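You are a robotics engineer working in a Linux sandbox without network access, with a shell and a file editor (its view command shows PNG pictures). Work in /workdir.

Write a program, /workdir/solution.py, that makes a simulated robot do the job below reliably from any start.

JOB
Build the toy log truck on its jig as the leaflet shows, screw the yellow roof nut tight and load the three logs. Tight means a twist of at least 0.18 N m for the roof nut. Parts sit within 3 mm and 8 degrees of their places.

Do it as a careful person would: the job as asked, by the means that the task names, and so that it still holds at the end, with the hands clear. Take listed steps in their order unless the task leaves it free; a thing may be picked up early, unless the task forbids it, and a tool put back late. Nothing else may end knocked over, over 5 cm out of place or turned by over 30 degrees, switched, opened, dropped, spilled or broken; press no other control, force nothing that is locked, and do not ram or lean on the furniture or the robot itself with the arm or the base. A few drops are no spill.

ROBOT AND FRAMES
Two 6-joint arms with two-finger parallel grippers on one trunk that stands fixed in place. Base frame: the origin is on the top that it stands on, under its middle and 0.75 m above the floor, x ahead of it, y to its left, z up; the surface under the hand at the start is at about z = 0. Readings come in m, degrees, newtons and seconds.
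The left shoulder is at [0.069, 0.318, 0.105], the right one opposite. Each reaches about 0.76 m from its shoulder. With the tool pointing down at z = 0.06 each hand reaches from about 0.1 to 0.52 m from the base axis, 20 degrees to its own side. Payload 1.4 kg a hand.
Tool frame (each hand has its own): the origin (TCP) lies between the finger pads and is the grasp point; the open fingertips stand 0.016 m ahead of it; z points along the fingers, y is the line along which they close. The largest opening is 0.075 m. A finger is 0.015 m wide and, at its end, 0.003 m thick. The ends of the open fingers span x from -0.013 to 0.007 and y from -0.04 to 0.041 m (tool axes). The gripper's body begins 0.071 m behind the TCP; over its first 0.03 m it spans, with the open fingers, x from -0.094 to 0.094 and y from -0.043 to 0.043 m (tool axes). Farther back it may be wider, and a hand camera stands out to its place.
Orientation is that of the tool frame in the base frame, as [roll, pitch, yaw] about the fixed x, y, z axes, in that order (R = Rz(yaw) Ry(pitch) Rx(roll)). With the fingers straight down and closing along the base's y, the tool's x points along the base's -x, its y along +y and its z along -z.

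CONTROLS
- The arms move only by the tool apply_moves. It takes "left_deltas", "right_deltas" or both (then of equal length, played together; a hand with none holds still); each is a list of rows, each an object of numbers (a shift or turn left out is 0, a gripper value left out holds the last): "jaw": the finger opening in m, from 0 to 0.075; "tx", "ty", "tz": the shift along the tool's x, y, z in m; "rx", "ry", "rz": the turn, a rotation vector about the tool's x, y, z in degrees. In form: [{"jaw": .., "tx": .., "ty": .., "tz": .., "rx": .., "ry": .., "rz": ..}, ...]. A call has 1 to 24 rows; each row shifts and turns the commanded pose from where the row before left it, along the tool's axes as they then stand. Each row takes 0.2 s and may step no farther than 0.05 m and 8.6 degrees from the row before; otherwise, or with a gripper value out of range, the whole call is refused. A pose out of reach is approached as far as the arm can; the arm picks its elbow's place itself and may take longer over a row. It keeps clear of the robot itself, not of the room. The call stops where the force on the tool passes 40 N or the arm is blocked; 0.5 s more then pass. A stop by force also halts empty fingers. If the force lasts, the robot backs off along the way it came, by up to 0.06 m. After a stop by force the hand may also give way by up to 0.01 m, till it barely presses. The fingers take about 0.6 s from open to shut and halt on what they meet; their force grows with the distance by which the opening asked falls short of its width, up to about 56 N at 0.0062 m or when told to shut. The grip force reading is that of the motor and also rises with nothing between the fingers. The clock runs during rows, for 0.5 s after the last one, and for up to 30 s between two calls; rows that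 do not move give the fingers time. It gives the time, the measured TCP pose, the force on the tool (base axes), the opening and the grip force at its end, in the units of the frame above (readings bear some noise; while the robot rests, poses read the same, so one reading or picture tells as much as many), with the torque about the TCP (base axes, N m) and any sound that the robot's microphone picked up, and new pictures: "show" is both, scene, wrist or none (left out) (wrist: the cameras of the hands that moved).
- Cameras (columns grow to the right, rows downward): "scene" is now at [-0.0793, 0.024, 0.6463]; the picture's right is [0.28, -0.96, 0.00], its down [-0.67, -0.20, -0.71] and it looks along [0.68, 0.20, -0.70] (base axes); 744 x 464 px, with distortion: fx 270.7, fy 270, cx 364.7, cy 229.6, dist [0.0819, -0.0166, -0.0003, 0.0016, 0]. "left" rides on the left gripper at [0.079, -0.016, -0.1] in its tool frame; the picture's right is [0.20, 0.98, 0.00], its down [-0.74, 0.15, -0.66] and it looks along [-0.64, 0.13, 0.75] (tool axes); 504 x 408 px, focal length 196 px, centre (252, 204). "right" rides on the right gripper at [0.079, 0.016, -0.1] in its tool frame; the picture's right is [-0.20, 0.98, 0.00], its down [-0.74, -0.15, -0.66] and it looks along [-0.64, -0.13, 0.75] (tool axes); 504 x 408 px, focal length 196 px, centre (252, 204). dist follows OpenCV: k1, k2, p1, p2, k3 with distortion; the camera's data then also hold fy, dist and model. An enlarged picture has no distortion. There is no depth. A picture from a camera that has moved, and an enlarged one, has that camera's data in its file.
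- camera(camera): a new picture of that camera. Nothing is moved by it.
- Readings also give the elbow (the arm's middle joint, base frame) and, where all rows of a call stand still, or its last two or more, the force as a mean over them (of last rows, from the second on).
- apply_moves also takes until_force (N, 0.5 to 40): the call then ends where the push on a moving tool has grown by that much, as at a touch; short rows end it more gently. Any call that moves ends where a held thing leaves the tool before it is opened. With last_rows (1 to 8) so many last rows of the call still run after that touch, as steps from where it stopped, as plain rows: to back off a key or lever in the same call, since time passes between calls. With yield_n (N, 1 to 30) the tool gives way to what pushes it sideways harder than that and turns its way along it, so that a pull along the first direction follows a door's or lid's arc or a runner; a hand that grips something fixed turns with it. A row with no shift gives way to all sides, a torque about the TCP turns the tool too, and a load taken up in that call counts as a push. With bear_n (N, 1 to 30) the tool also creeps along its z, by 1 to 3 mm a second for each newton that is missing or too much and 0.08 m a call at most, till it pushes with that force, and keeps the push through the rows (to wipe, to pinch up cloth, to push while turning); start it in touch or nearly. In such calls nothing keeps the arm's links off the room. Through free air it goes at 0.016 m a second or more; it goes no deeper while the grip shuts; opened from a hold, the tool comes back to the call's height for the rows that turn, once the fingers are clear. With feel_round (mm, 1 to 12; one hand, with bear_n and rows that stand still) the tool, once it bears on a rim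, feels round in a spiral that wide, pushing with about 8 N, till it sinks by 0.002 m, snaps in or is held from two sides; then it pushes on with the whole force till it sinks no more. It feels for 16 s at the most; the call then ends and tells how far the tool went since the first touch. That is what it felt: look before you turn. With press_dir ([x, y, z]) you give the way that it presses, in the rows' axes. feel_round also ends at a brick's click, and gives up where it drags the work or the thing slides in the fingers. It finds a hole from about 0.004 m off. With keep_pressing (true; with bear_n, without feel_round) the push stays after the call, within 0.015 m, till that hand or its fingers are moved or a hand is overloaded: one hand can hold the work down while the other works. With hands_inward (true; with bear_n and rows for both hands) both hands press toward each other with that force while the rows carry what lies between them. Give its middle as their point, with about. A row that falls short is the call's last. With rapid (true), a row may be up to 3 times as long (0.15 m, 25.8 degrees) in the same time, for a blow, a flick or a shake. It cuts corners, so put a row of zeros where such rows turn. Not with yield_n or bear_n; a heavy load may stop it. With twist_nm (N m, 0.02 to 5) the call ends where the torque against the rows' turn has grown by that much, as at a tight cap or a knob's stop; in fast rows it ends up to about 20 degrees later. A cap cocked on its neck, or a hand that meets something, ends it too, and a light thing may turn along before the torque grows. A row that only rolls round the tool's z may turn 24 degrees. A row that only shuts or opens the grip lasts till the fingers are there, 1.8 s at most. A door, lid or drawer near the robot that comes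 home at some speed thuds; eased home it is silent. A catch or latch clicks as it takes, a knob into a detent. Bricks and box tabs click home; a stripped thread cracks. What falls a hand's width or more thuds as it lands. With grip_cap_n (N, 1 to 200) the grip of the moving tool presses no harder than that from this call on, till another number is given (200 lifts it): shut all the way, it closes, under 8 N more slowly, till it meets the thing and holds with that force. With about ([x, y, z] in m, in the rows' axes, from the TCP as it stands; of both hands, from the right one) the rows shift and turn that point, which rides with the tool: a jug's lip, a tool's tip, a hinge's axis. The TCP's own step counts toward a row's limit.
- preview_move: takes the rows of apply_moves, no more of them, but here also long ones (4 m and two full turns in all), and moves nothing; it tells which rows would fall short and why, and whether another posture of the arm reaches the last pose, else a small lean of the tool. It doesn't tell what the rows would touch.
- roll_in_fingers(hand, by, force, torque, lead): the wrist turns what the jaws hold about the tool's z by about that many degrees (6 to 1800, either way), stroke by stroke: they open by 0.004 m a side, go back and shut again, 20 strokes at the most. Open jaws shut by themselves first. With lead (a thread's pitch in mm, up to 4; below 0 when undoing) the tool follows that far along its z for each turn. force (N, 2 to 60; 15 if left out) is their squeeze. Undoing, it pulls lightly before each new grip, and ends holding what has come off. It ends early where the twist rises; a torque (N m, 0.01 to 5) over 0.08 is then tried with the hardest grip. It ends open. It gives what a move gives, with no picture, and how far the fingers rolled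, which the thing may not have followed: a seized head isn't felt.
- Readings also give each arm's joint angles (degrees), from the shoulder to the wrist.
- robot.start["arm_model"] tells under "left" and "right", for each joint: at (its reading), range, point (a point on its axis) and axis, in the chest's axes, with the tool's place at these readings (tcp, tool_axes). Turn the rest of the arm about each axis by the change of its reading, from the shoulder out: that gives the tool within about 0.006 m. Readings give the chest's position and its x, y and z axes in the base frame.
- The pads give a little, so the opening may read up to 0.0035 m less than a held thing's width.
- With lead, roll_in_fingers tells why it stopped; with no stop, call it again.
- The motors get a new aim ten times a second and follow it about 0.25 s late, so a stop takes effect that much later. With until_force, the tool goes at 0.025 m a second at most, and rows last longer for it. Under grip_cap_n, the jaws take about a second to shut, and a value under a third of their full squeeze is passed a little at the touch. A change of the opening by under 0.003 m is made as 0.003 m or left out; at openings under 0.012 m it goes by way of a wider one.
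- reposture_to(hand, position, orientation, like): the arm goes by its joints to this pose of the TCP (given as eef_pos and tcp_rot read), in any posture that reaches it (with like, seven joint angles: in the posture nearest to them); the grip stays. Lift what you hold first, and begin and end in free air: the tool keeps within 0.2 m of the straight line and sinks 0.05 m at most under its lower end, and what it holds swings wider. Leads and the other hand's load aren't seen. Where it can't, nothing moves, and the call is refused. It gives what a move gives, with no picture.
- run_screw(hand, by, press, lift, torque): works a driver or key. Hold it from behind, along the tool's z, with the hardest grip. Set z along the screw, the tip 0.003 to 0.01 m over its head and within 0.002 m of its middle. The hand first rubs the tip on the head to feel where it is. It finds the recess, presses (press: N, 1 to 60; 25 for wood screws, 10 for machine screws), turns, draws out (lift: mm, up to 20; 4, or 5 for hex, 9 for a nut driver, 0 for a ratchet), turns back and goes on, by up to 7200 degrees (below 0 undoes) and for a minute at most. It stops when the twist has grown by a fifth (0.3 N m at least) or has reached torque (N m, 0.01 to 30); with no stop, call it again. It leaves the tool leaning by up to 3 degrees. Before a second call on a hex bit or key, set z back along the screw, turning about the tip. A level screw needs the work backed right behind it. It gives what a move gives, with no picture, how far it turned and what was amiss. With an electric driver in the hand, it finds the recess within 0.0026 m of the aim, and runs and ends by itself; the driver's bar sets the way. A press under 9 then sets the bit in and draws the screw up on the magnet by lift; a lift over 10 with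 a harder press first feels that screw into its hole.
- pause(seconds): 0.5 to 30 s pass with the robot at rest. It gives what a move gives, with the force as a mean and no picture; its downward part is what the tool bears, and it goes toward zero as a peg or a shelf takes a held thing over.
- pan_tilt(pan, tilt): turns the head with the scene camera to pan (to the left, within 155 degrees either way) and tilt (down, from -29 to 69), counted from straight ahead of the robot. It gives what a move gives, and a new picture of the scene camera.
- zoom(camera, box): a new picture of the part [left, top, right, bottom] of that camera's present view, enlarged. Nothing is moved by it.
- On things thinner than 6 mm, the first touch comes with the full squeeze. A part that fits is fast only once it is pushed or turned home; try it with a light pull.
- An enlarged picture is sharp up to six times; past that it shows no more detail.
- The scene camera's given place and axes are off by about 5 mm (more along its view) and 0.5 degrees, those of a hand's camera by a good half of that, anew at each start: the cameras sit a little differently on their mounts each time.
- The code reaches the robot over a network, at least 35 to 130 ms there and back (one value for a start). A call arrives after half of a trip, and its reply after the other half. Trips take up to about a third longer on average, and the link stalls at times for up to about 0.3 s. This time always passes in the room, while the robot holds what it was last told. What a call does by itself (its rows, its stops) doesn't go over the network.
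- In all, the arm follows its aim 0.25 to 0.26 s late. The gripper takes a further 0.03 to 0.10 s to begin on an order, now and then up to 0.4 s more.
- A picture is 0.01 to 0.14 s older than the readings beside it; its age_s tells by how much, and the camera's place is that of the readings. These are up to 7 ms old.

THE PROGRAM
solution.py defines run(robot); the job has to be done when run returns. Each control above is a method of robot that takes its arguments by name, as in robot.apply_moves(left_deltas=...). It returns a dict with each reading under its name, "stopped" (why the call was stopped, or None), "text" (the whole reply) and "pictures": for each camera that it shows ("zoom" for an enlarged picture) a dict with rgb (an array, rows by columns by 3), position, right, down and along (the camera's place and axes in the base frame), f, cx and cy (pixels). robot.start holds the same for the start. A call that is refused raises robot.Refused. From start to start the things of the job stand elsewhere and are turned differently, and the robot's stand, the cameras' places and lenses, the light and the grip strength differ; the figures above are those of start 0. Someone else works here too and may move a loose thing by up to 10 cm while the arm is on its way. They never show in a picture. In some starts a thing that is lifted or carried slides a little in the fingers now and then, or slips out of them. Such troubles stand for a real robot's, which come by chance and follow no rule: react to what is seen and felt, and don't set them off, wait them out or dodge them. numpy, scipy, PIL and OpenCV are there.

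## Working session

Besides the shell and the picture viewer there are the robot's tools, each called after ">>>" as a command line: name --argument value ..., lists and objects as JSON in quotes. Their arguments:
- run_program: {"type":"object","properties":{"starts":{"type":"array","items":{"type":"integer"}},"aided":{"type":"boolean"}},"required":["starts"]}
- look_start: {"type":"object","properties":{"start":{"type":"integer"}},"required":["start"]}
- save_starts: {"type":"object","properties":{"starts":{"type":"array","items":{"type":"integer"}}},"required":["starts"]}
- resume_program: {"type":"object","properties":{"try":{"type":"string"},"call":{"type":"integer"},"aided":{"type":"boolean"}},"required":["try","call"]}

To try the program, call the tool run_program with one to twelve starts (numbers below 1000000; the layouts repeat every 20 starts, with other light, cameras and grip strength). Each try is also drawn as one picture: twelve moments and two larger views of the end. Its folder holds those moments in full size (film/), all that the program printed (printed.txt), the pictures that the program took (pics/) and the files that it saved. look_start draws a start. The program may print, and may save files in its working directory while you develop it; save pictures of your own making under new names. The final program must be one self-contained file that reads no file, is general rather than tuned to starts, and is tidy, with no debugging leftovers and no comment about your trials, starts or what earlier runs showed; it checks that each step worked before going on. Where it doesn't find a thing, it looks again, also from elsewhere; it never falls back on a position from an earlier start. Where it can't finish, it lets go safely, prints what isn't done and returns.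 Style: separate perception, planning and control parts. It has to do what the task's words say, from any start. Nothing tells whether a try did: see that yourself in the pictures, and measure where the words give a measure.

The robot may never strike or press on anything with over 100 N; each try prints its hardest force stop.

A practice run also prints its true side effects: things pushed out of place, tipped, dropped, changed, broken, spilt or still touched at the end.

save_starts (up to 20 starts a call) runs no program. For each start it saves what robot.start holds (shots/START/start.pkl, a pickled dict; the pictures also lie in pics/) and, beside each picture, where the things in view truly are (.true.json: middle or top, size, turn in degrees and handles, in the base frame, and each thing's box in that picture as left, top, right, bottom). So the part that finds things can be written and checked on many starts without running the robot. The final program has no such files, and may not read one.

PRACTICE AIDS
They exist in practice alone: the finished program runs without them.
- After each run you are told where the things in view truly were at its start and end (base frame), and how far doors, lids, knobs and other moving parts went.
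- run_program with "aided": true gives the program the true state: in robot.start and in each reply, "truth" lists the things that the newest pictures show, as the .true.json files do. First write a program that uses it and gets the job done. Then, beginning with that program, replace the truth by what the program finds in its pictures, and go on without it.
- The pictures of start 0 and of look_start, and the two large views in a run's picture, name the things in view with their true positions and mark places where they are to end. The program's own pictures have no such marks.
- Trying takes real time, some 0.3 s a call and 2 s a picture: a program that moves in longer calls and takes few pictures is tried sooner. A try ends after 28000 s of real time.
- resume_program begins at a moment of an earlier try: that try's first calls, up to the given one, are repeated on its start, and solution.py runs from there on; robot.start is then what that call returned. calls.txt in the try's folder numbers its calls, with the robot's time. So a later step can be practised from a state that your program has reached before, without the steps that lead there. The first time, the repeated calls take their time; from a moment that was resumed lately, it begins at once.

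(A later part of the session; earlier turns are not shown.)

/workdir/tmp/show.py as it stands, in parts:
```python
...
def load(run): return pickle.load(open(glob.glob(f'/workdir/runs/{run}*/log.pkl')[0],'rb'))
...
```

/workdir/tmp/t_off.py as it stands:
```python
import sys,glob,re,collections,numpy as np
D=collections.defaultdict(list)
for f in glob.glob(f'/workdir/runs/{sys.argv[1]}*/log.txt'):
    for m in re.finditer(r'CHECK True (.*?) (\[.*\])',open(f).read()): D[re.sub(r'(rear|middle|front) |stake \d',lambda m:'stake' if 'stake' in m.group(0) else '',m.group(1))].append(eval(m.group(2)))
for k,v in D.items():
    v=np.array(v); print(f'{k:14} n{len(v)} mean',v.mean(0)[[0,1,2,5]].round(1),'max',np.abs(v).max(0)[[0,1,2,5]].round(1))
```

```bash
cd /workdir; python tmp/t_off.py 038; tail -60 runs/038_start52/printed.txt | cut -c1-220; cat tmp/hook.py
```

```text
wheel set      n30 mean [-0.2  0.1  0.   0.1] max [0.8 1.9 0.  1.3]
deck           n10 mean [0.  0.  0.  0.1] max [0.4 1.7 0.  0.3]
hood           n10 mean [-0.1  0.2  0.  -0.1] max [0.5 1.2 0.  0.4]
cab            n10 mean [ 0.1 -0.   0.  -0.1] max [0.6 1.2 0.  0.3]
roof           n10 mean [ 0.1  0.2  0.  -0.1] max [0.7 0.7 0.  0.4]
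roof nut       n10 mean [0.1 0.1 0.  0. ] max [0.6 1.  0.  0. ]
exhaust stack  n10 mean [-0.1 -0.1  0.   0. ] max [0.8 1.4 0.  0. ]
stake          n40 mean [-0.1  0.   0.   0. ] max [0.5 0.4 0.  0. ]
log 1          n10 mean [-0.5 -0.1  0.   0.1] max [1.  1.5 0.  0.4]
log 2          n10 mean [0.3 0.3 0.  0.1] max [1.  1.8 0.  0.8]
log 3          n10 mean [-0.2  0.2  0.   0.2] max [0.8 0.6 0.  0.5]
c643 exhaust stack: the exhaust stack slid in the fingers
c665 exhaust stack: the exhaust stack lies otherwise than it seemed
The truck is built, its roof nut is tight and the logs are loaded.
cpu 240s wall 2286s calls 1025 pics 512


# ---- dev hook -------------------------------------------------------------------------------------
import pickle, time, traceback
np.set_printoptions(precision=2, suppress=True, linewidth=220)
VIEWS = []; MOVES = []; T0 = time.time(); STATE = {}
OUT = open('log.txt', 'w')
def say(*a): print(f"[{STATE.get('t', 0):6.1f} c{STATE.get('n', 0)}]", *a, file=OUT, flush=True)
def mm(step): return np.r_[step[:3] / MM, step[3:] / DEG].round(1).tolist()
def snap(bench): return dict(things=[(t.kind.name, t.world().copy(), t.parent is bench.hand) for t in bench.things], hand=bench.hand.pose.copy(), opening=bench.opening, joints=bench.hand.joints.copy(), errors=bench.hand.errors.copy(), stand=bench.hand.stand.pose.copy(), mount=bench.cameras['left'].pose.copy(), scene=bench.cameras['scene'].pose.copy())
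_picture = Eyes.picture
def picture(self, camera, points=None):
    v = _picture(self, camera, points); STATE['bench'] = self.bench
    v.log = dict(i=len(VIEWS), camera=camera, jpg=cv2.imencode('.jpg', v.rgb.clip(0, 255).astype('u1')[:, :, ::-1], [1, 96, cv2.IMWRITE_JPEG_SAMPLING_FACTOR, cv2.IMWRITE_JPEG_SAMPLING_FACTOR_444])[1], focal=v.focal, centre=v.centre, before=snap(self.bench), pose0=v.pose, pose=v.pose, after=snap(self.bench), fits=[], tag=STATE.get('tag', ''), call=STATE.get('n', 0))
    VIEWS.append(v.log); return v
Eyes.picture = picture
_sight = Eyes.sight
def sight(self, view, thing):
    prior = self.belief.expect(thing, self.bench.cameras[view.camera])
    f = _sight(self, view, thing)
    view.log['fits'].append((thing.kind.name, f.support, f.count, difference(f.pose, prior.pose), np.sqrt(np.diag(prior.spread)), np.sqrt(np.diag(f.spread))))
    view.log.update(pose=view.pose, after=snap(self.bench)); return f
Eyes.sight = sight
_study = Eyes.study
_better = better_pose
def better_pose(shape, prior, sights):
    p = _better(shape, prior, sights)
    if p is not None: say('JUMP', mm(difference(p @ frame(shape.middle), prior.pose @ frame(shape.middle))))
    return p
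def study(self, view, *a, **k):
    fits = _study(self, view, *a, **k)
    say(f"  v{view.log['i']} {view.camera} f{view.focal:.0f}", '; '.join(f"{n[:5]} {s:.2f}/{c} d{np.linalg.norm(d[:3]) / MM:.1f},{np.linalg.norm(d[3:]) / DEG:.1f}" for n, s, c, d, _, _ in view.log['fits'] if c))
    return fits
Eyes.study = study
_note = Arm._note
def note(self, reply):
    _note(self, reply); STATE['t'] = reply.get('time', 0)
Arm._note = note
_play = Arm._play
def play(self, joint_aims, smooth, **k):
    q0 = self.hand.joints.copy(); a0 = self.kinematics.inverse(self.aim)
    try: _play(self, joint_aims, smooth, **k)
    except Mishap: say('BLOCKED', self.reply['stopped'], self.reply['text'][-300:]); raise
    MOVES.append(dict(q0=q0, a0=a0, aims=np.array(joint_aims), q=self.hand.joints.copy(), force=self.reply['left_force'], moment=self.reply['left_moment'], tag=STATE.get('tag', ''), t=STATE['t']))
Arm._play = play
class Counting:
    def __init__(s, r): s._r = r; s.start = r.start; s.Refused = r.Refused
    def __getattr__(s, n):
        f = getattr(s._r, n)
        def call(**k):
            STATE['n'] = STATE.get('n', 0) + 1
            r = f(**k)
            if 'truth' in r and r['truth']: STATE['truth'] = r['truth']
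            if 'sound' in r.get('text', '').lower() or 'hear' in r.get('text', '').lower(): say('SOUND', [l for l in r['text'].split('\n') if 'sound' in l.lower() or 'hear' in l.lower()])
            return r
        return call
def guarded(main):
    def run(robot):
        try: main(Counting(robot))
        except BaseException: print(traceback.format_exc().replace('^', '').replace('~', '')[-120:]); say(traceback.format_exc())
        finally:
            pickle.dump(dict(log=VIEWS, moves=MOVES), open('log.pkl', 'wb')); print(f'cpu {time.process_time():.0f}s wall {time.time() - T0:.0f}s calls', STATE.get('n'), 'pics', len(VIEWS))
    return run
def report(bench):
    say('stand', mm(difference(bench.hand.stand.pose, np.eye(4))), 'errors', (bench.hand.errors[:12] / DEG).round(1).tolist())
    for t in bench.things:
        p = t.world(); say('   ', t.kind.name, (transform(p, t.shape.middle) / MM).round(1), f'yaw {heading(p) / DEG:.1f} z-axis', p[:3, 2])
def wrap(cls, name, before=None, after=None):
    f = getattr(cls, name)
    def g(self, *a, **k):
        if before: before(self, *a, **k)
        try: r = f(self, *a, **k)
        except Mishap as m:
            if not hasattr(m, 'said'): m.said = 1; say('MISHAP in', name, m); print(f"c{STATE.get('n')}", end=' ')
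            raise
        if after: after(self, r, *a, **k)
        return r
    setattr(cls, name, g)
def descr(p): return f"({p[0,3]/MM:.0f},{p[1,3]/MM:.0f},{p[2,3]/MM:.0f}) face {np.arctan2(-p[1,0],-p[0,0])/DEG:.0f} lean {np.arccos(-p[2,2])/DEG:.0f}"
import io, base64, zlib
SHARED = {n: v for n, v in list(globals().items()) if isinstance(v, Kind)}; SHARED.update({n + '.shape': v.shape for n, v in list(SHARED.items())})
def freeze(b):
    ids = {id(v): n for n, v in SHARED.items()}; ids[id(b.arm.robot)] = 'robot'; f = io.BytesIO(); p = pickle.Pickler(f); p.persistent_id = lambda o: ids.get(id(o))
    lenses = {c: dict(l, rgb=np.zeros(l['rgb'].shape, 'u1')) for c, l in b.eyes.lenses.items()}
    p.dump(dict(bench=vars(b.bench) | dict(idle_hand=b.bench.idle_hand[1], kinematics=None, hand=None, belief=None, semblance=None, cameras=None, things=None), kin={k: v for k, v in vars(b.bench.kinematics).items() if k != 'limbs'}, cov=b.belief.covariance,
                nodes=[(type(n).__name__, {k: (b.belief.nodes.index(v) if k == 'parent' and v is not None else v.pose if k == 'stand' else v) for k, v in vars(n).items() if k != 'kinematics'}, n in b.bench.things) for n in b.belief.nodes],
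                lenses=lenses, colours=b.eyes.mat_colours, arm={k: v for k, v in vars(b.arm).items() if k in ('aim', 'droop')}, grasp=b.grasp and vars(b.grasp), seated={s.name: b.belief.nodes.index(t) for s, t in b.seated.items()}))
    return zlib.compress(f.getvalue())
def thaw(blob, robot, steps):
    u = pickle.Unpickler(io.BytesIO(zlib.decompress(blob))); u.persistent_load = lambda n: robot if n == 'robot' else SHARED[n]; d = u.load()
    start = pickle.loads(zlib.decompress(base64.b64decode(START0))); real = robot.start; robot.start = start; b = Builder(robot); robot.start = real
    bench = b.bench; vars(bench.kinematics).update(d['kin']); vars(bench.kinematics).pop('limbs', 0); bench.mount = d['bench']['mount']; bench.chocks = d['bench'].get('chocks', []); bench.opening = d['bench']['opening']; bench.idle_hand = (bench.idle_hand[0], d['bench']['idle_hand'])
    nodes = b.belief.nodes; old = d['nodes'][3][0] == 'Thing'
    if old: nodes.pop()
    for i, (cls, v, live) in enumerate(d['nodes']):
        if i >= len(nodes): nodes.append(Thing(v['kind'], v['pose']))
        vars(nodes[i]).update(v)
        if live: bench.things.append(nodes[i])
    bench.hand.stand = Node(bench.hand.stand)
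    for n in nodes: n.parent = None if n.parent is None else nodes[n.parent]
    b.belief.covariance = d['cov']; old and b.belief.add(bench.semblance, spread(0, 0)); b.eyes.lenses = d['lenses']; b.eyes.mat_colours = d['colours']; vars(b.arm).update(d['arm']); b.arm.reply = real; b.grasp = d.get('grasp') and Grasp(**d['grasp'])
    b.seated = {s: nodes[d['seated'][s.name]] for s in steps if s.name in d['seated']}
    return b
def _tag(self, seat): STATE['tag'] = seat.name; open(f"state_{STATE.get('n', 0)}.bin", 'wb').write(freeze(self)); say('=====', seat.name, f'cpu {time.process_time():.0f} wall {time.time() - T0:.0f}')
wrap(Builder, 'install', _tag)
wrap(Builder, 'get_to_know_the_bench', None, lambda s, r: report(s.bench))
wrap(Planner, 'transfer', None, lambda s, r, t, seat, g=None: say('plan', 'HELD' if g else '', descr(t.world() @ r.grasp.tool), '->', descr(r.hand), 'direct' if r.direct else 'STOP', f'w {r.grasp.width / MM:.0f} cost {r.grasp.cost:.1f}'))
wrap(Arm, 'follow', None, lambda s, r, poses, free=True, smooth=True, **k: say('    move' if smooth else '    wiggle', len(poses), descr(s.hand.pose), 'miss', mm(r), 'F', s.reply['left_force'], 'Mz', s.reply['left_moment'][2], '' if free else 'guarded', s.reply['stopped'] or ''))
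wrap(Arm, 'jaw', None, lambda s, r, w: say('    jaw', w, s.bench.opening))
def inhand(s, t): return mm(difference(t.kind.twin(t.pose, inverse(s.grasp.tool)), inverse(s.grasp.tool)))
wrap(Builder, 'take', None, lambda s, r, t, g: say('taken', inhand(s, t)))
wrap(Builder, 'watch_seat', None, lambda s, r, t, seat, h: say('  seat', f'h {h / MM:.1f} lead {s.height_over(t, seat) / MM:.1f}', mm(s.off_seat(t, seat)), 'in hand', inhand(s, t)))
wrap(Builder, 'watch_nut', None, lambda s, r, t: say('  nut', (t.pose[:3, 3] / MM).round(2)))
wrap(Builder, 'pass_gate', lambda s, t, seat, tr, g: say('gate', g))
wrap(Builder, 'sits', None, lambda s, r, t, seat, h=0: say('CHECK', r, seat.name, mm(s.off_seat(t, seat))))
wrap(Builder, 'inspect', lambda s: STATE.update(tag='inspect'), lambda s, r: report(s.bench))
wrap(Builder, 'recover', lambda s, seat, keep_hold: say('RECOVER', keep_hold))
wrap(Eyes, 'examine', None, lambda s, r, c, t: say('examine', c, r, f'yaw {heading(t.world()) / DEG:.0f}'))
wrap(Bench, 'forget', lambda s, t: say('forget', t.kind.name, (t.middle() / MM).round(0), t.missed))
wrap(Bench, 'add', None, lambda s, t, *a, **k: say('found', t.kind.name, (t.middle() / MM).round(0), t.world()[:3, 2]))
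for _n in ('travel', 'find', 'watch_loose', 'watch_held', 'check_hold', 'slide_down', 'put_on_mat', 'screw_down', 'install'): wrap(Builder, _n)
run = guarded(run)
```

View /workdir/start0/pics/000_scene.png

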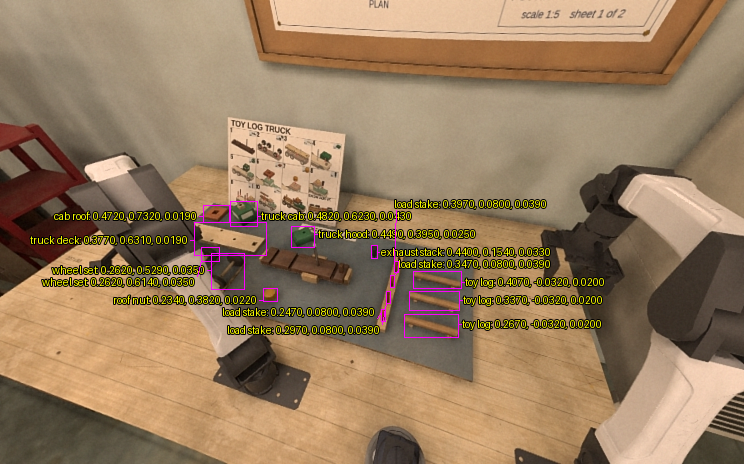

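```bash
cd /workdir; ls shots | head -30; ls shots/100/pics; python - <<'E'
import json,glob
for f in glob.glob('/workdir/shots/100/pics/*.true.json'):
    d=json.load(open(f)); print(f)
    for t in (d if isinstance(d,list) else d.get('things',d)): print('  ',t)
E
```

```text
0
1
10
100
101
102
103
104
105
106
107
108
109
11
110
111
112
113
114
115
116
117
118
119
12
13
14
15
16
17
000_left.json
000_left.png
000_left.true.json
000_right.json
000_right.png
000_right.true.json
000_scene.json
000_scene.png
000_scene.true.json
/workdir/shots/100/pics/000_scene.true.json
   {'name': 'wheel set', 'centre': [0.262, 0.529, 0.035], 'size': [0.048, 0.048, 0.092], 'yaw': -90.0, 'tilt': 90, 'foot_top_z': [0.01, 0.06], 'box': [161, 203, 202, 251]}
   {'name': 'wheel set', 'centre': [0.262, 0.614, 0.035], 'size': [0.048, 0.048, 0.092], 'yaw': -90.0, 'tilt': 90, 'foot_top_z': [0.01, 0.06], 'box': [123, 192, 175, 239]}
   {'name': 'wheel set', 'centre': [0.262, 0.699, 0.035], 'size': [0.048, 0.048, 0.092], 'yaw': -90.0, 'tilt': 90, 'foot_top_z': [0.01, 0.06], 'box': [87, 181, 141, 228]}
   {'name': 'truck deck', 'centre': [0.377, 0.631, 0.019], 'size': [0.258, 0.06, 0.016], 'yaw': -90.0, 'tilt': 0, 'foot_top_z': [0.011, 0.027], 'box': [121, 157, 197, 199]}
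   {'name': 'truck cab', 'centre': [0.482, 0.623, 0.043], 'size': [0.054, 0.054, 0.064], 'yaw': 61.0, 'tilt': 0, 'foot_top_z': [0.011, 0.075]}
   {'name': 'truck hood', 'centre': [0.449, 0.395, 0.025], 'size': [0.058, 0.046, 0.028], 'yaw': 136.0, 'tilt': 0, 'foot_top_z': [0.011, 0.039], 'box': [275, 172, 308, 198]}
   {'name': 'cab roof', 'centre': [0.472, 0.732, 0.019], 'size': [0.058, 0.058, 0.015], 'yaw': -90.0, 'tilt': 0, 'foot_top_z': [0.011, 0.026], 'box': [151, 135, 178, 158]}
   {'name': 'exhaust stack', 'centre': [0.44, 0.154, 0.033], 'size': [0.019, 0.019, 0.044], 'yaw': -134.0, 'tilt': 0, 'foot_top_z': [0.011, 0.055], 'box': [388, 201, 397, 218]}
   {'name': 'load stake', 'centre': [0.247, 0.08, 0.039], 'size': [0.008, 0.008, 0.056], 'yaw': -90.0, 'tilt': 0, 'foot_top_z': [0.011, 0.067], 'box': [398, 287, 404, 304]}
   {'name': 'load stake', 'centre': [0.297, 0.08, 0.039], 'size': [0.008, 0.008, 0.056], 'yaw': -90.0, 'tilt': 0, 'foot_top_z': [0.011, 0.067], 'box': [405, 264, 411, 280]}
   {'name': 'load stake', 'centre': [0.347, 0.08, 0.039], 'size': [0.008, 0.008, 0.056], 'yaw': -90.0, 'tilt': 0, 'foot_top_z': [0.011, 0.067], 'box': [412, 243, 419, 259]}
   {'name': 'load stake', 'centre': [0.397, 0.08, 0.039], 'size': [0.008, 0.008, 0.056], 'yaw': -90.0, 'tilt': 0, 'foot_top_z': [0.011, 0.067], 'box': [419, 224, 425, 240]}
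   {'name': 'toy log', 'centre': [0.267, -0.032, 0.02], 'size': [0.018, 0.018, 0.124], 'yaw': -148.0, 'tilt': 90, 'foot_top_z': [0.011, 0.029], 'box': [428, 296, 504, 329]}
   {'name': 'toy log', 'centre': [0.337, -0.032, 0.02], 'size': [0.018, 0.018, 0.124], 'yaw': -148.0, 'tilt': 90, 'foot_top_z': [0.011, 0.029], 'box': [437, 266, 508, 295]}
   {'name': 'toy log', 'centre': [0.407, -0.032, 0.02], 'size': [0.018, 0.018, 0.124], 'yaw': -147.0, 'tilt': 90, 'foot_top_z': [0.011, 0.029], 'box': [445, 238, 512, 264]}
   {'name': 'roof nut', 'centre': [0.234, 0.382, 0.022], 'size': [0.03, 0.03, 0.022], 'yaw': -67.0, 'tilt': 0, 'foot_top_z': [0.011, 0.033], 'box': [253, 256, 256, 267]}
/workdir/shots/100/pics/000_right.true.json
   {'name': 'wheel set', 'centre': [0.262, 0.529, 0.035], 'size': [0.048, 0.048, 0.092], 'yaw': -90.0, 'tilt': 90, 'foot_top_z': [0.01, 0.06]}
   {'name': 'wheel set', 'centre': [0.262, 0.614, 0.035], 'size': [0.048, 0.048, 0.092], 'yaw': -90.0, 'tilt': 90, 'foot_top_z': [0.01, 0.06]}
   {'name': 'wheel set', 'centre': [0.262, 0.699, 0.035], 'size': [0.048, 0.048, 0.092], 'yaw': -90.0, 'tilt': 90, 'foot_top_z': [0.01, 0.06]}
   {'name': 'truck deck', 'centre': [0.377, 0.631, 0.019], 'size': [0.258, 0.06, 0.016], 'yaw': -90.0, 'tilt': 0, 'foot_top_z': [0.011, 0.027]}
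   {'name': 'truck cab', 'centre': [0.482, 0.623, 0.043], 'size': [0.054, 0.054, 0.064], 'yaw': 61.0, 'tilt': 0, 'foot_top_z': [0.011, 0.075]}
   {'name': 'truck hood', 'centre': [0.449, 0.395, 0.025], 'size': [0.058, 0.046, 0.028], 'yaw': 136.0, 'tilt': 0, 'foot_top_z': [0.011, 0.039]}
   {'name': 'cab roof', 'centre': [0.472, 0.732, 0.019], 'size': [0.058, 0.058, 0.015], 'yaw': -90.0, 'tilt': 0, 'foot_top_z': [0.011, 0.026]}
   {'name': 'exhaust stack', 'centre': [0.44, 0.154, 0.033], 'size': [0.019, 0.019, 0.044], 'yaw': -134.0, 'tilt': 0, 'foot_top_z': [0.011, 0.055]}
   {'name': 'load stake', 'centre': [0.247, 0.08, 0.039], 'size': [0.008, 0.008, 0.056], 'yaw': -90.0, 'tilt': 0, 'foot_top_z': [0.011, 0.067]}
   {'name': 'load stake', 'centre': [0.297, 0.08, 0.039], 'size': [0.008, 0.008, 0.056], 'yaw': -90.0, 'tilt': 0, 'foot_top_z': [0.011, 0.067]}
   {'name': 'load stake', 'centre': [0.347, 0.08, 0.039], 'size': [0.008, 0.008, 0.056], 'yaw': -90.0, 'tilt': 0, 'foot_top_z': [0.011, 0.067]}
   {'name': 'load stake', 'centre': [0.397, 0.08, 0.039], 'size': [0.008, 0.008, 0.056], 'yaw': -90.0, 'tilt': 0, 'foot_top_z': [0.011, 0.067]}
   {'name': 'toy log', 'centre': [0.267, -0.032, 0.02], 'size': [0.018, 0.018, 0.124], 'yaw': -148.0, 'tilt': 90, 'foot_top_z': [0.011, 0.029]}
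   {'name': 'toy log', 'centre': [0.337, -0.032, 0.02], 'size': [0.018, 0.018, 0.124], 'yaw': -148.0, 'tilt': 90, 'foot_top_z': [0.011, 0.029], 'box': [491, 0, 504, 14]}
   {'name': 'toy log', 'centre': [0.407, -0.032, 0.02], 'size': [0.018, 0.018, 0.124], 'yaw': -147.0, 'tilt': 90, 'foot_top_z': [0.011, 0.029], 'box': [451, 81, 504, 112]}
   {'name': 'roof nut', 'centre': [0.234, 0.382, 0.022], 'size': [0.03, 0.03, 0.022], 'yaw': -67.0, 'tilt': 0, 'foot_top_z': [0.011, 0.033]}
/workdir/shots/100/pics/000_left.true.json
   {'name': 'wheel set', 'centre': [0.262, 0.529, 0.035], 'size': [0.048, 0.048, 0.092], 'yaw': -90.0, 'tilt': 90, 'foot_top_z': [0.01, 0.06], 'box': [498, 77, 504, 89]}
   {'name': 'wheel set', 'centre': [0.262, 0.614, 0.035], 'size': [0.048, 0.048, 0.092], 'yaw': -90.0, 'tilt': 90, 'foot_top_z': [0.01, 0.06]}
   {'name': 'wheel set', 'centre': [0.262, 0.699, 0.035], 'size': [0.048, 0.048, 0.092], 'yaw': -90.0, 'tilt': 90, 'foot_top_z': [0.01, 0.06]}
   {'name': 'truck deck', 'centre': [0.377, 0.631, 0.019], 'size': [0.258, 0.06, 0.016], 'yaw': -90.0, 'tilt': 0, 'foot_top_z': [0.011, 0.027], 'box': [409, 125, 504, 194]}
   {'name': 'truck cab', 'centre': [0.482, 0.623, 0.043], 'size': [0.054, 0.054, 0.064], 'yaw': 61.0, 'tilt': 0, 'foot_top_z': [0.011, 0.075], 'box': [417, 208, 498, 267]}
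   {'name': 'truck hood', 'centre': [0.449, 0.395, 0.025], 'size': [0.058, 0.046, 0.028], 'yaw': 136.0, 'tilt': 0, 'foot_top_z': [0.011, 0.039], 'box': [287, 165, 349, 212]}
   {'name': 'cab roof', 'centre': [0.472, 0.732, 0.019], 'size': [0.058, 0.058, 0.015], 'yaw': -90.0, 'tilt': 0, 'foot_top_z': [0.011, 0.026], 'box': [483, 214, 504, 246]}
   {'name': 'exhaust stack', 'centre': [0.44, 0.154, 0.033], 'size': [0.019, 0.019, 0.044], 'yaw': -134.0, 'tilt': 0, 'foot_top_z': [0.011, 0.055], 'box': [72, 150, 112, 182]}
   {'name': 'load stake', 'centre': [0.247, 0.08, 0.039], 'size': [0.008, 0.008, 0.056], 'yaw': -90.0, 'tilt': 0, 'foot_top_z': [0.011, 0.067]}
   {'name': 'load stake', 'centre': [0.297, 0.08, 0.039], 'size': [0.008, 0.008, 0.056], 'yaw': -90.0, 'tilt': 0, 'foot_top_z': [0.011, 0.067]}
   {'name': 'load stake', 'centre': [0.347, 0.08, 0.039], 'size': [0.008, 0.008, 0.056], 'yaw': -90.0, 'tilt': 0, 'foot_top_z': [0.011, 0.067]}
   {'name': 'load stake', 'centre': [0.397, 0.08, 0.039], 'size': [0.008, 0.008, 0.056], 'yaw': -90.0, 'tilt': 0, 'foot_top_z': [0.011, 0.067]}
   {'name': 'toy log', 'centre': [0.267, -0.032, 0.02], 'size': [0.018, 0.018, 0.124], 'yaw': -148.0, 'tilt': 90, 'foot_top_z': [0.011, 0.029]}
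   {'name': 'toy log', 'centre': [0.337, -0.032, 0.02], 'size': [0.018, 0.018, 0.124], 'yaw': -148.0, 'tilt': 90, 'foot_top_z': [0.011, 0.029]}
   {'name': 'toy log', 'centre': [0.407, -0.032, 0.02], 'size': [0.018, 0.018, 0.124], 'yaw': -147.0, 'tilt': 90, 'foot_top_z': [0.011, 0.029]}
   {'name': 'roof nut', 'centre': [0.234, 0.382, 0.022], 'size': [0.03, 0.03, 0.022], 'yaw': -67.0, 'tilt': 0, 'foot_top_z': [0.011, 0.033]}
```

```bash
cd /workdir; for r in runs/038*; do echo $r; tail -22 $r/log.txt | grep -E "chassis|cab |roof |deck|hood" | cut -c1-90; done; cat tmp/t_nut.py; python tmp/t_nut.py 038_start52
```

```text
runs/038_start52
[1189.5 c1024]     chassis [344.2 335.9  79.6] yaw -91.5 z-axis [ 0. -0.  1.]
[1189.5 c1024]     deck [345.  335.   51.7] yaw -91.2 z-axis [-0.  0.  1.]
[1189.5 c1024]     hood [342.7 235.5  73.9] yaw -92.6 z-axis [ 0.01 -0.01  1.  ]
[1189.5 c1024]     roof [343.9 294.6 119.2] yaw -8.0 z-axis [ 0.01 -0.    1.  ]
[1189.5 c1024]     roof nut [344.4 293.7 137. ] yaw -91.6 z-axis [ 0. -0.  1.]
[1189.5 c1024]     cab [344.2 294.4  91.8] yaw 172.3 z-axis [-0.01 -0.    1.  ]
runs/038_start62
[1053.1 c923]     chassis [340.  341.4  79.4] yaw -90.9 z-axis [-0.  0.  1.]
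[1053.1 c923]     deck [339.6 340.4  51.7] yaw -90.8 z-axis [-0.  0.  1.]
[1053.1 c923]     hood [338.4 241.6  73.7] yaw -91.0 z-axis [ 0.01 -0.    1.  ]
[1053.1 c923]     roof [338.6 298.8 119. ] yaw -1.6 z-axis [0.01 0.   1.  ]
[1053.1 c923]     cab [338.8 298.9  91.6] yaw -91.5 z-axis [-0.  0.  1.]
[1053.1 c923]     roof nut [339.4 299.4 136.7] yaw -90.8 z-axis [0. 0. 1.]
runs/038_start63
[1096.6 c964]     chassis [347.5 335.6  79.2] yaw -91.9 z-axis [-0. -0.  1.]
[1096.6 c964]     cab [345.7 293.4  91.4] yaw -2.4 z-axis [-0.  0.  1.]
[1096.6 c964]     deck [346.8 334.7  51.8] yaw -91.7 z-axis [-0.01  0.    1.  ]
[1096.6 c964]     hood [344.4 236.   73.4] yaw -91.9 z-axis [0.02 0.   1.  ]
[1096.6 c964]     roof [345.5 293.5 118.9] yaw -92.3 z-axis [ 0.02 -0.    1.  ]
[1096.6 c964]     roof nut [345.9 293.9 136.4] yaw -92.0 z-axis [-0.01 -0.01  1.  ]
runs/038_start67
[1118.1 c1010]     chassis [352.2 340.9  79.3] yaw -91.6 z-axis [-0.  0.  1.]
[1118.1 c1010]     cab [351.  299.   91.4] yaw -2.9 z-axis [-0.01  0.    1.  ]
[1118.1 c1010]     deck [351.8 339.7  51.5] yaw -91.4 z-axis [-0.01  0.    1.  ]
[1118.1 c1010]     hood [349.9 240.8  73.6] yaw -91.2 z-axis [ 0.01 -0.01  1.  ]
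[1118.1 c1010]     roof [350.9 299.2 118.7] yaw -2.8 z-axis [ 0.01 -0.    1.  ]
[1118.1 c1010]     roof nut [351.  298.9 136.8] yaw -91.8 z-axis [0. 0. 1.]
runs/038_start68
[ 998.2 c901]     chassis [345.7 331.   79.6] yaw -92.8 z-axis [0. 0. 1.]
[ 998.2 c901]     cab [343.7 289.   91.8] yaw -93.1 z-axis [0. 0. 1.]
[ 998.2 c901]     deck [345.7 330.1  51.9] yaw -92.8 z-axis [-0.01  0.    1.  ]
[ 998.2 c901]     hood [340.2 231.1  73.9] yaw -90.3 z-axis [0.01 0.   1.  ]
[ 998.2 c901]     roof nut [343.  289.2 137. ] yaw -92.7 z-axis [ 0.01 -0.    1.  ]
[ 998.2 c901]     roof [343.8 288.9 119.1] yaw -93.1 z-axis [0.01 0.   1.  ]
runs/038_start72
[1110.2 c998]     chassis [341.6 334.5  79.5] yaw -90.9 z-axis [-0. -0.  1.]
[1110.2 c998]     deck [342.  333.2  51.5] yaw -91.2 z-axis [-0.  0.  1.]
[1110.2 c998]     hood [340.2 234.4  72.9] yaw -89.4 z-axis [0.02 0.01 1.  ]
[1110.2 c998]     roof [340.4 292.3 118.8] yaw -0.1 z-axis [0.02 0.   1.  ]
[1110.2 c998]     roof nut [340.4 292.1 136.6] yaw -91.1 z-axis [-0.01  0.    1.  ]
[1110.2 c998]     cab [340.4 292.1  91.4] yaw 88.8 z-axis [-0.  0.  1.]
runs/038_start73
[1080.5 c927]     chassis [343.7 336.5  79.4] yaw -91.4 z-axis [ 0. -0.  1.]
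[1080.5 c927]     cab [342.3 294.8  91.4] yaw 178.2 z-axis [-0.  0.  1.]
[1080.5 c927]     deck [343.5 335.5  51.5] yaw -91.5 z-axis [-0.  0.  1.]
[1080.5 c927]     hood [340.9 236.5  73.8] yaw -90.7 z-axis [ 0.01 -0.    1.  ]
[1080.5 c927]     roof [342.2 294.9 118.8] yaw -91.8 z-axis [0.01 0.   1.  ]
[1080.5 c927]     roof nut [342.2 294.4 136.4] yaw -91.5 z-axis [0. 0. 1.]
runs/038_start75
[1159.3 c1006]     chassis [341.3 327.3  79.5] yaw -91.1 z-axis [-0. -0.  1.]
[1159.3 c1006]     deck [340.4 326.5  51.8] yaw -90.9 z-axis [-0.01  0.    1.  ]
[1159.3 c1006]     hood [339.4 227.5  73.9] yaw -91.2 z-axis [0.02 0.   1.  ]
[1159.3 c1006]     roof [339.5 285.  119.2] yaw -1.2 z-axis [0.01 0.   1.  ]
[1159.3 c1006]     roof nut [340.2 285.3 136.9] yaw -91.2 z-axis [0. 0. 1.]
[1159.3 c1006]     cab [339.9 285.   91.6] yaw -91.6 z-axis [-0.  0.  1.]
runs/038_start77
[1206.5 c995]     chassis [346.9 331.1  79.6] yaw -92.5 z-axis [ 0. -0.  1.]
[1206.5 c995]     cab [344.6 288.5  91.6] yaw -2.4 z-axis [-0. -0.  1.]
[1206.5 c995]     roof [344.3 288.6 119.2] yaw -2.3 z-axis [ 0.01 -0.    1.  ]
[1206.5 c995]     roof nut [344.5 288.8 137. ] yaw -92.3 z-axis [0. 0. 1.]
[1206.5 c995]     deck [346.9 330.3  51.7] yaw -92.6 z-axis [-0.  0.  1.]
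[1206.5 c995]     hood [342.5 231.2  73.5] yaw -92.5 z-axis [ 0.01 -0.01  1.  ]
runs/038_start78
[1086.0 c1024]     chassis [343.7 329.   78.9] yaw -91.8 z-axis [-0.  0.  1.]
[1086.0 c1024]     cab [342.4 286.9  91.2] yaw -2.3 z-axis [-0.  0.  1.]
[1086.0 c1024]     deck [343.4 327.9  51.5] yaw -91.5 z-axis [-0.01  0.    1.  ]
[1086.0 c1024]     hood [340.6 228.6  73.5] yaw -91.0 z-axis [ 0. -0.  1.]
[1086.0 c1024]     roof [342.3 287.  118.6] yaw -92.2 z-axis [ 0.02 -0.    1.  ]
[1086.0 c1024]     roof nut [342.9 286.9 136.2] yaw -91.7 z-axis [-0.  0.  1.]
import re,glob,sys
for pat in sys.argv[1:]:
  for f in sorted(glob.glob(f'/workdir/runs/{pat}*/log.txt')):
    on=False; out=[]
    for l in open(f):
        if '=====' in l: on='roof nut' in l
        if not on: continue
        m=re.search(r'wiggle (\d+) .*face (-?\d+).*miss \[([^\]]*)\].*Mz (-?[\d.]+) guarded(.*)',l)
        if m: out.append((f"{float(m[4])*100:.0f}" if m[1]=='1' and 'torque' not in m[5] else f"<{m[2]}{'S' if 'torque' in m[5] else ''}>"))
        m=re.search(r'nut \[ *\S+ +\S+ +(\S+?) *\]',l)
        if m and 'found' not in l and (not out or not out[-1].startswith('h')): out.append(f'h{float(m[1])-101:.1f}')
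    print(f.split('/')[-2][4:],' '.join(out)[-330:])
start52 <-103> h7.1 <-99> h6.6 <-99> h6.1 <-99> h5.4 <-103> h4.8 <-103> h4.1 <-103> h3.5 <-103> h2.9 <-107> h2.2 <-107> h1.6 <31S> h1.6 <-85S> h1.1 5 10 3 6 3 8 7 11 11 7 8 -1 7 8 10 9 12 8 11 7 13 14 6 10 8 11 9 13 6 7 9 14 11 15 15 12 12 16 12 10 14 17 19 19 15 19 15 20 35 24 h0.3 -3 8 12 20 23 32 35 42
```

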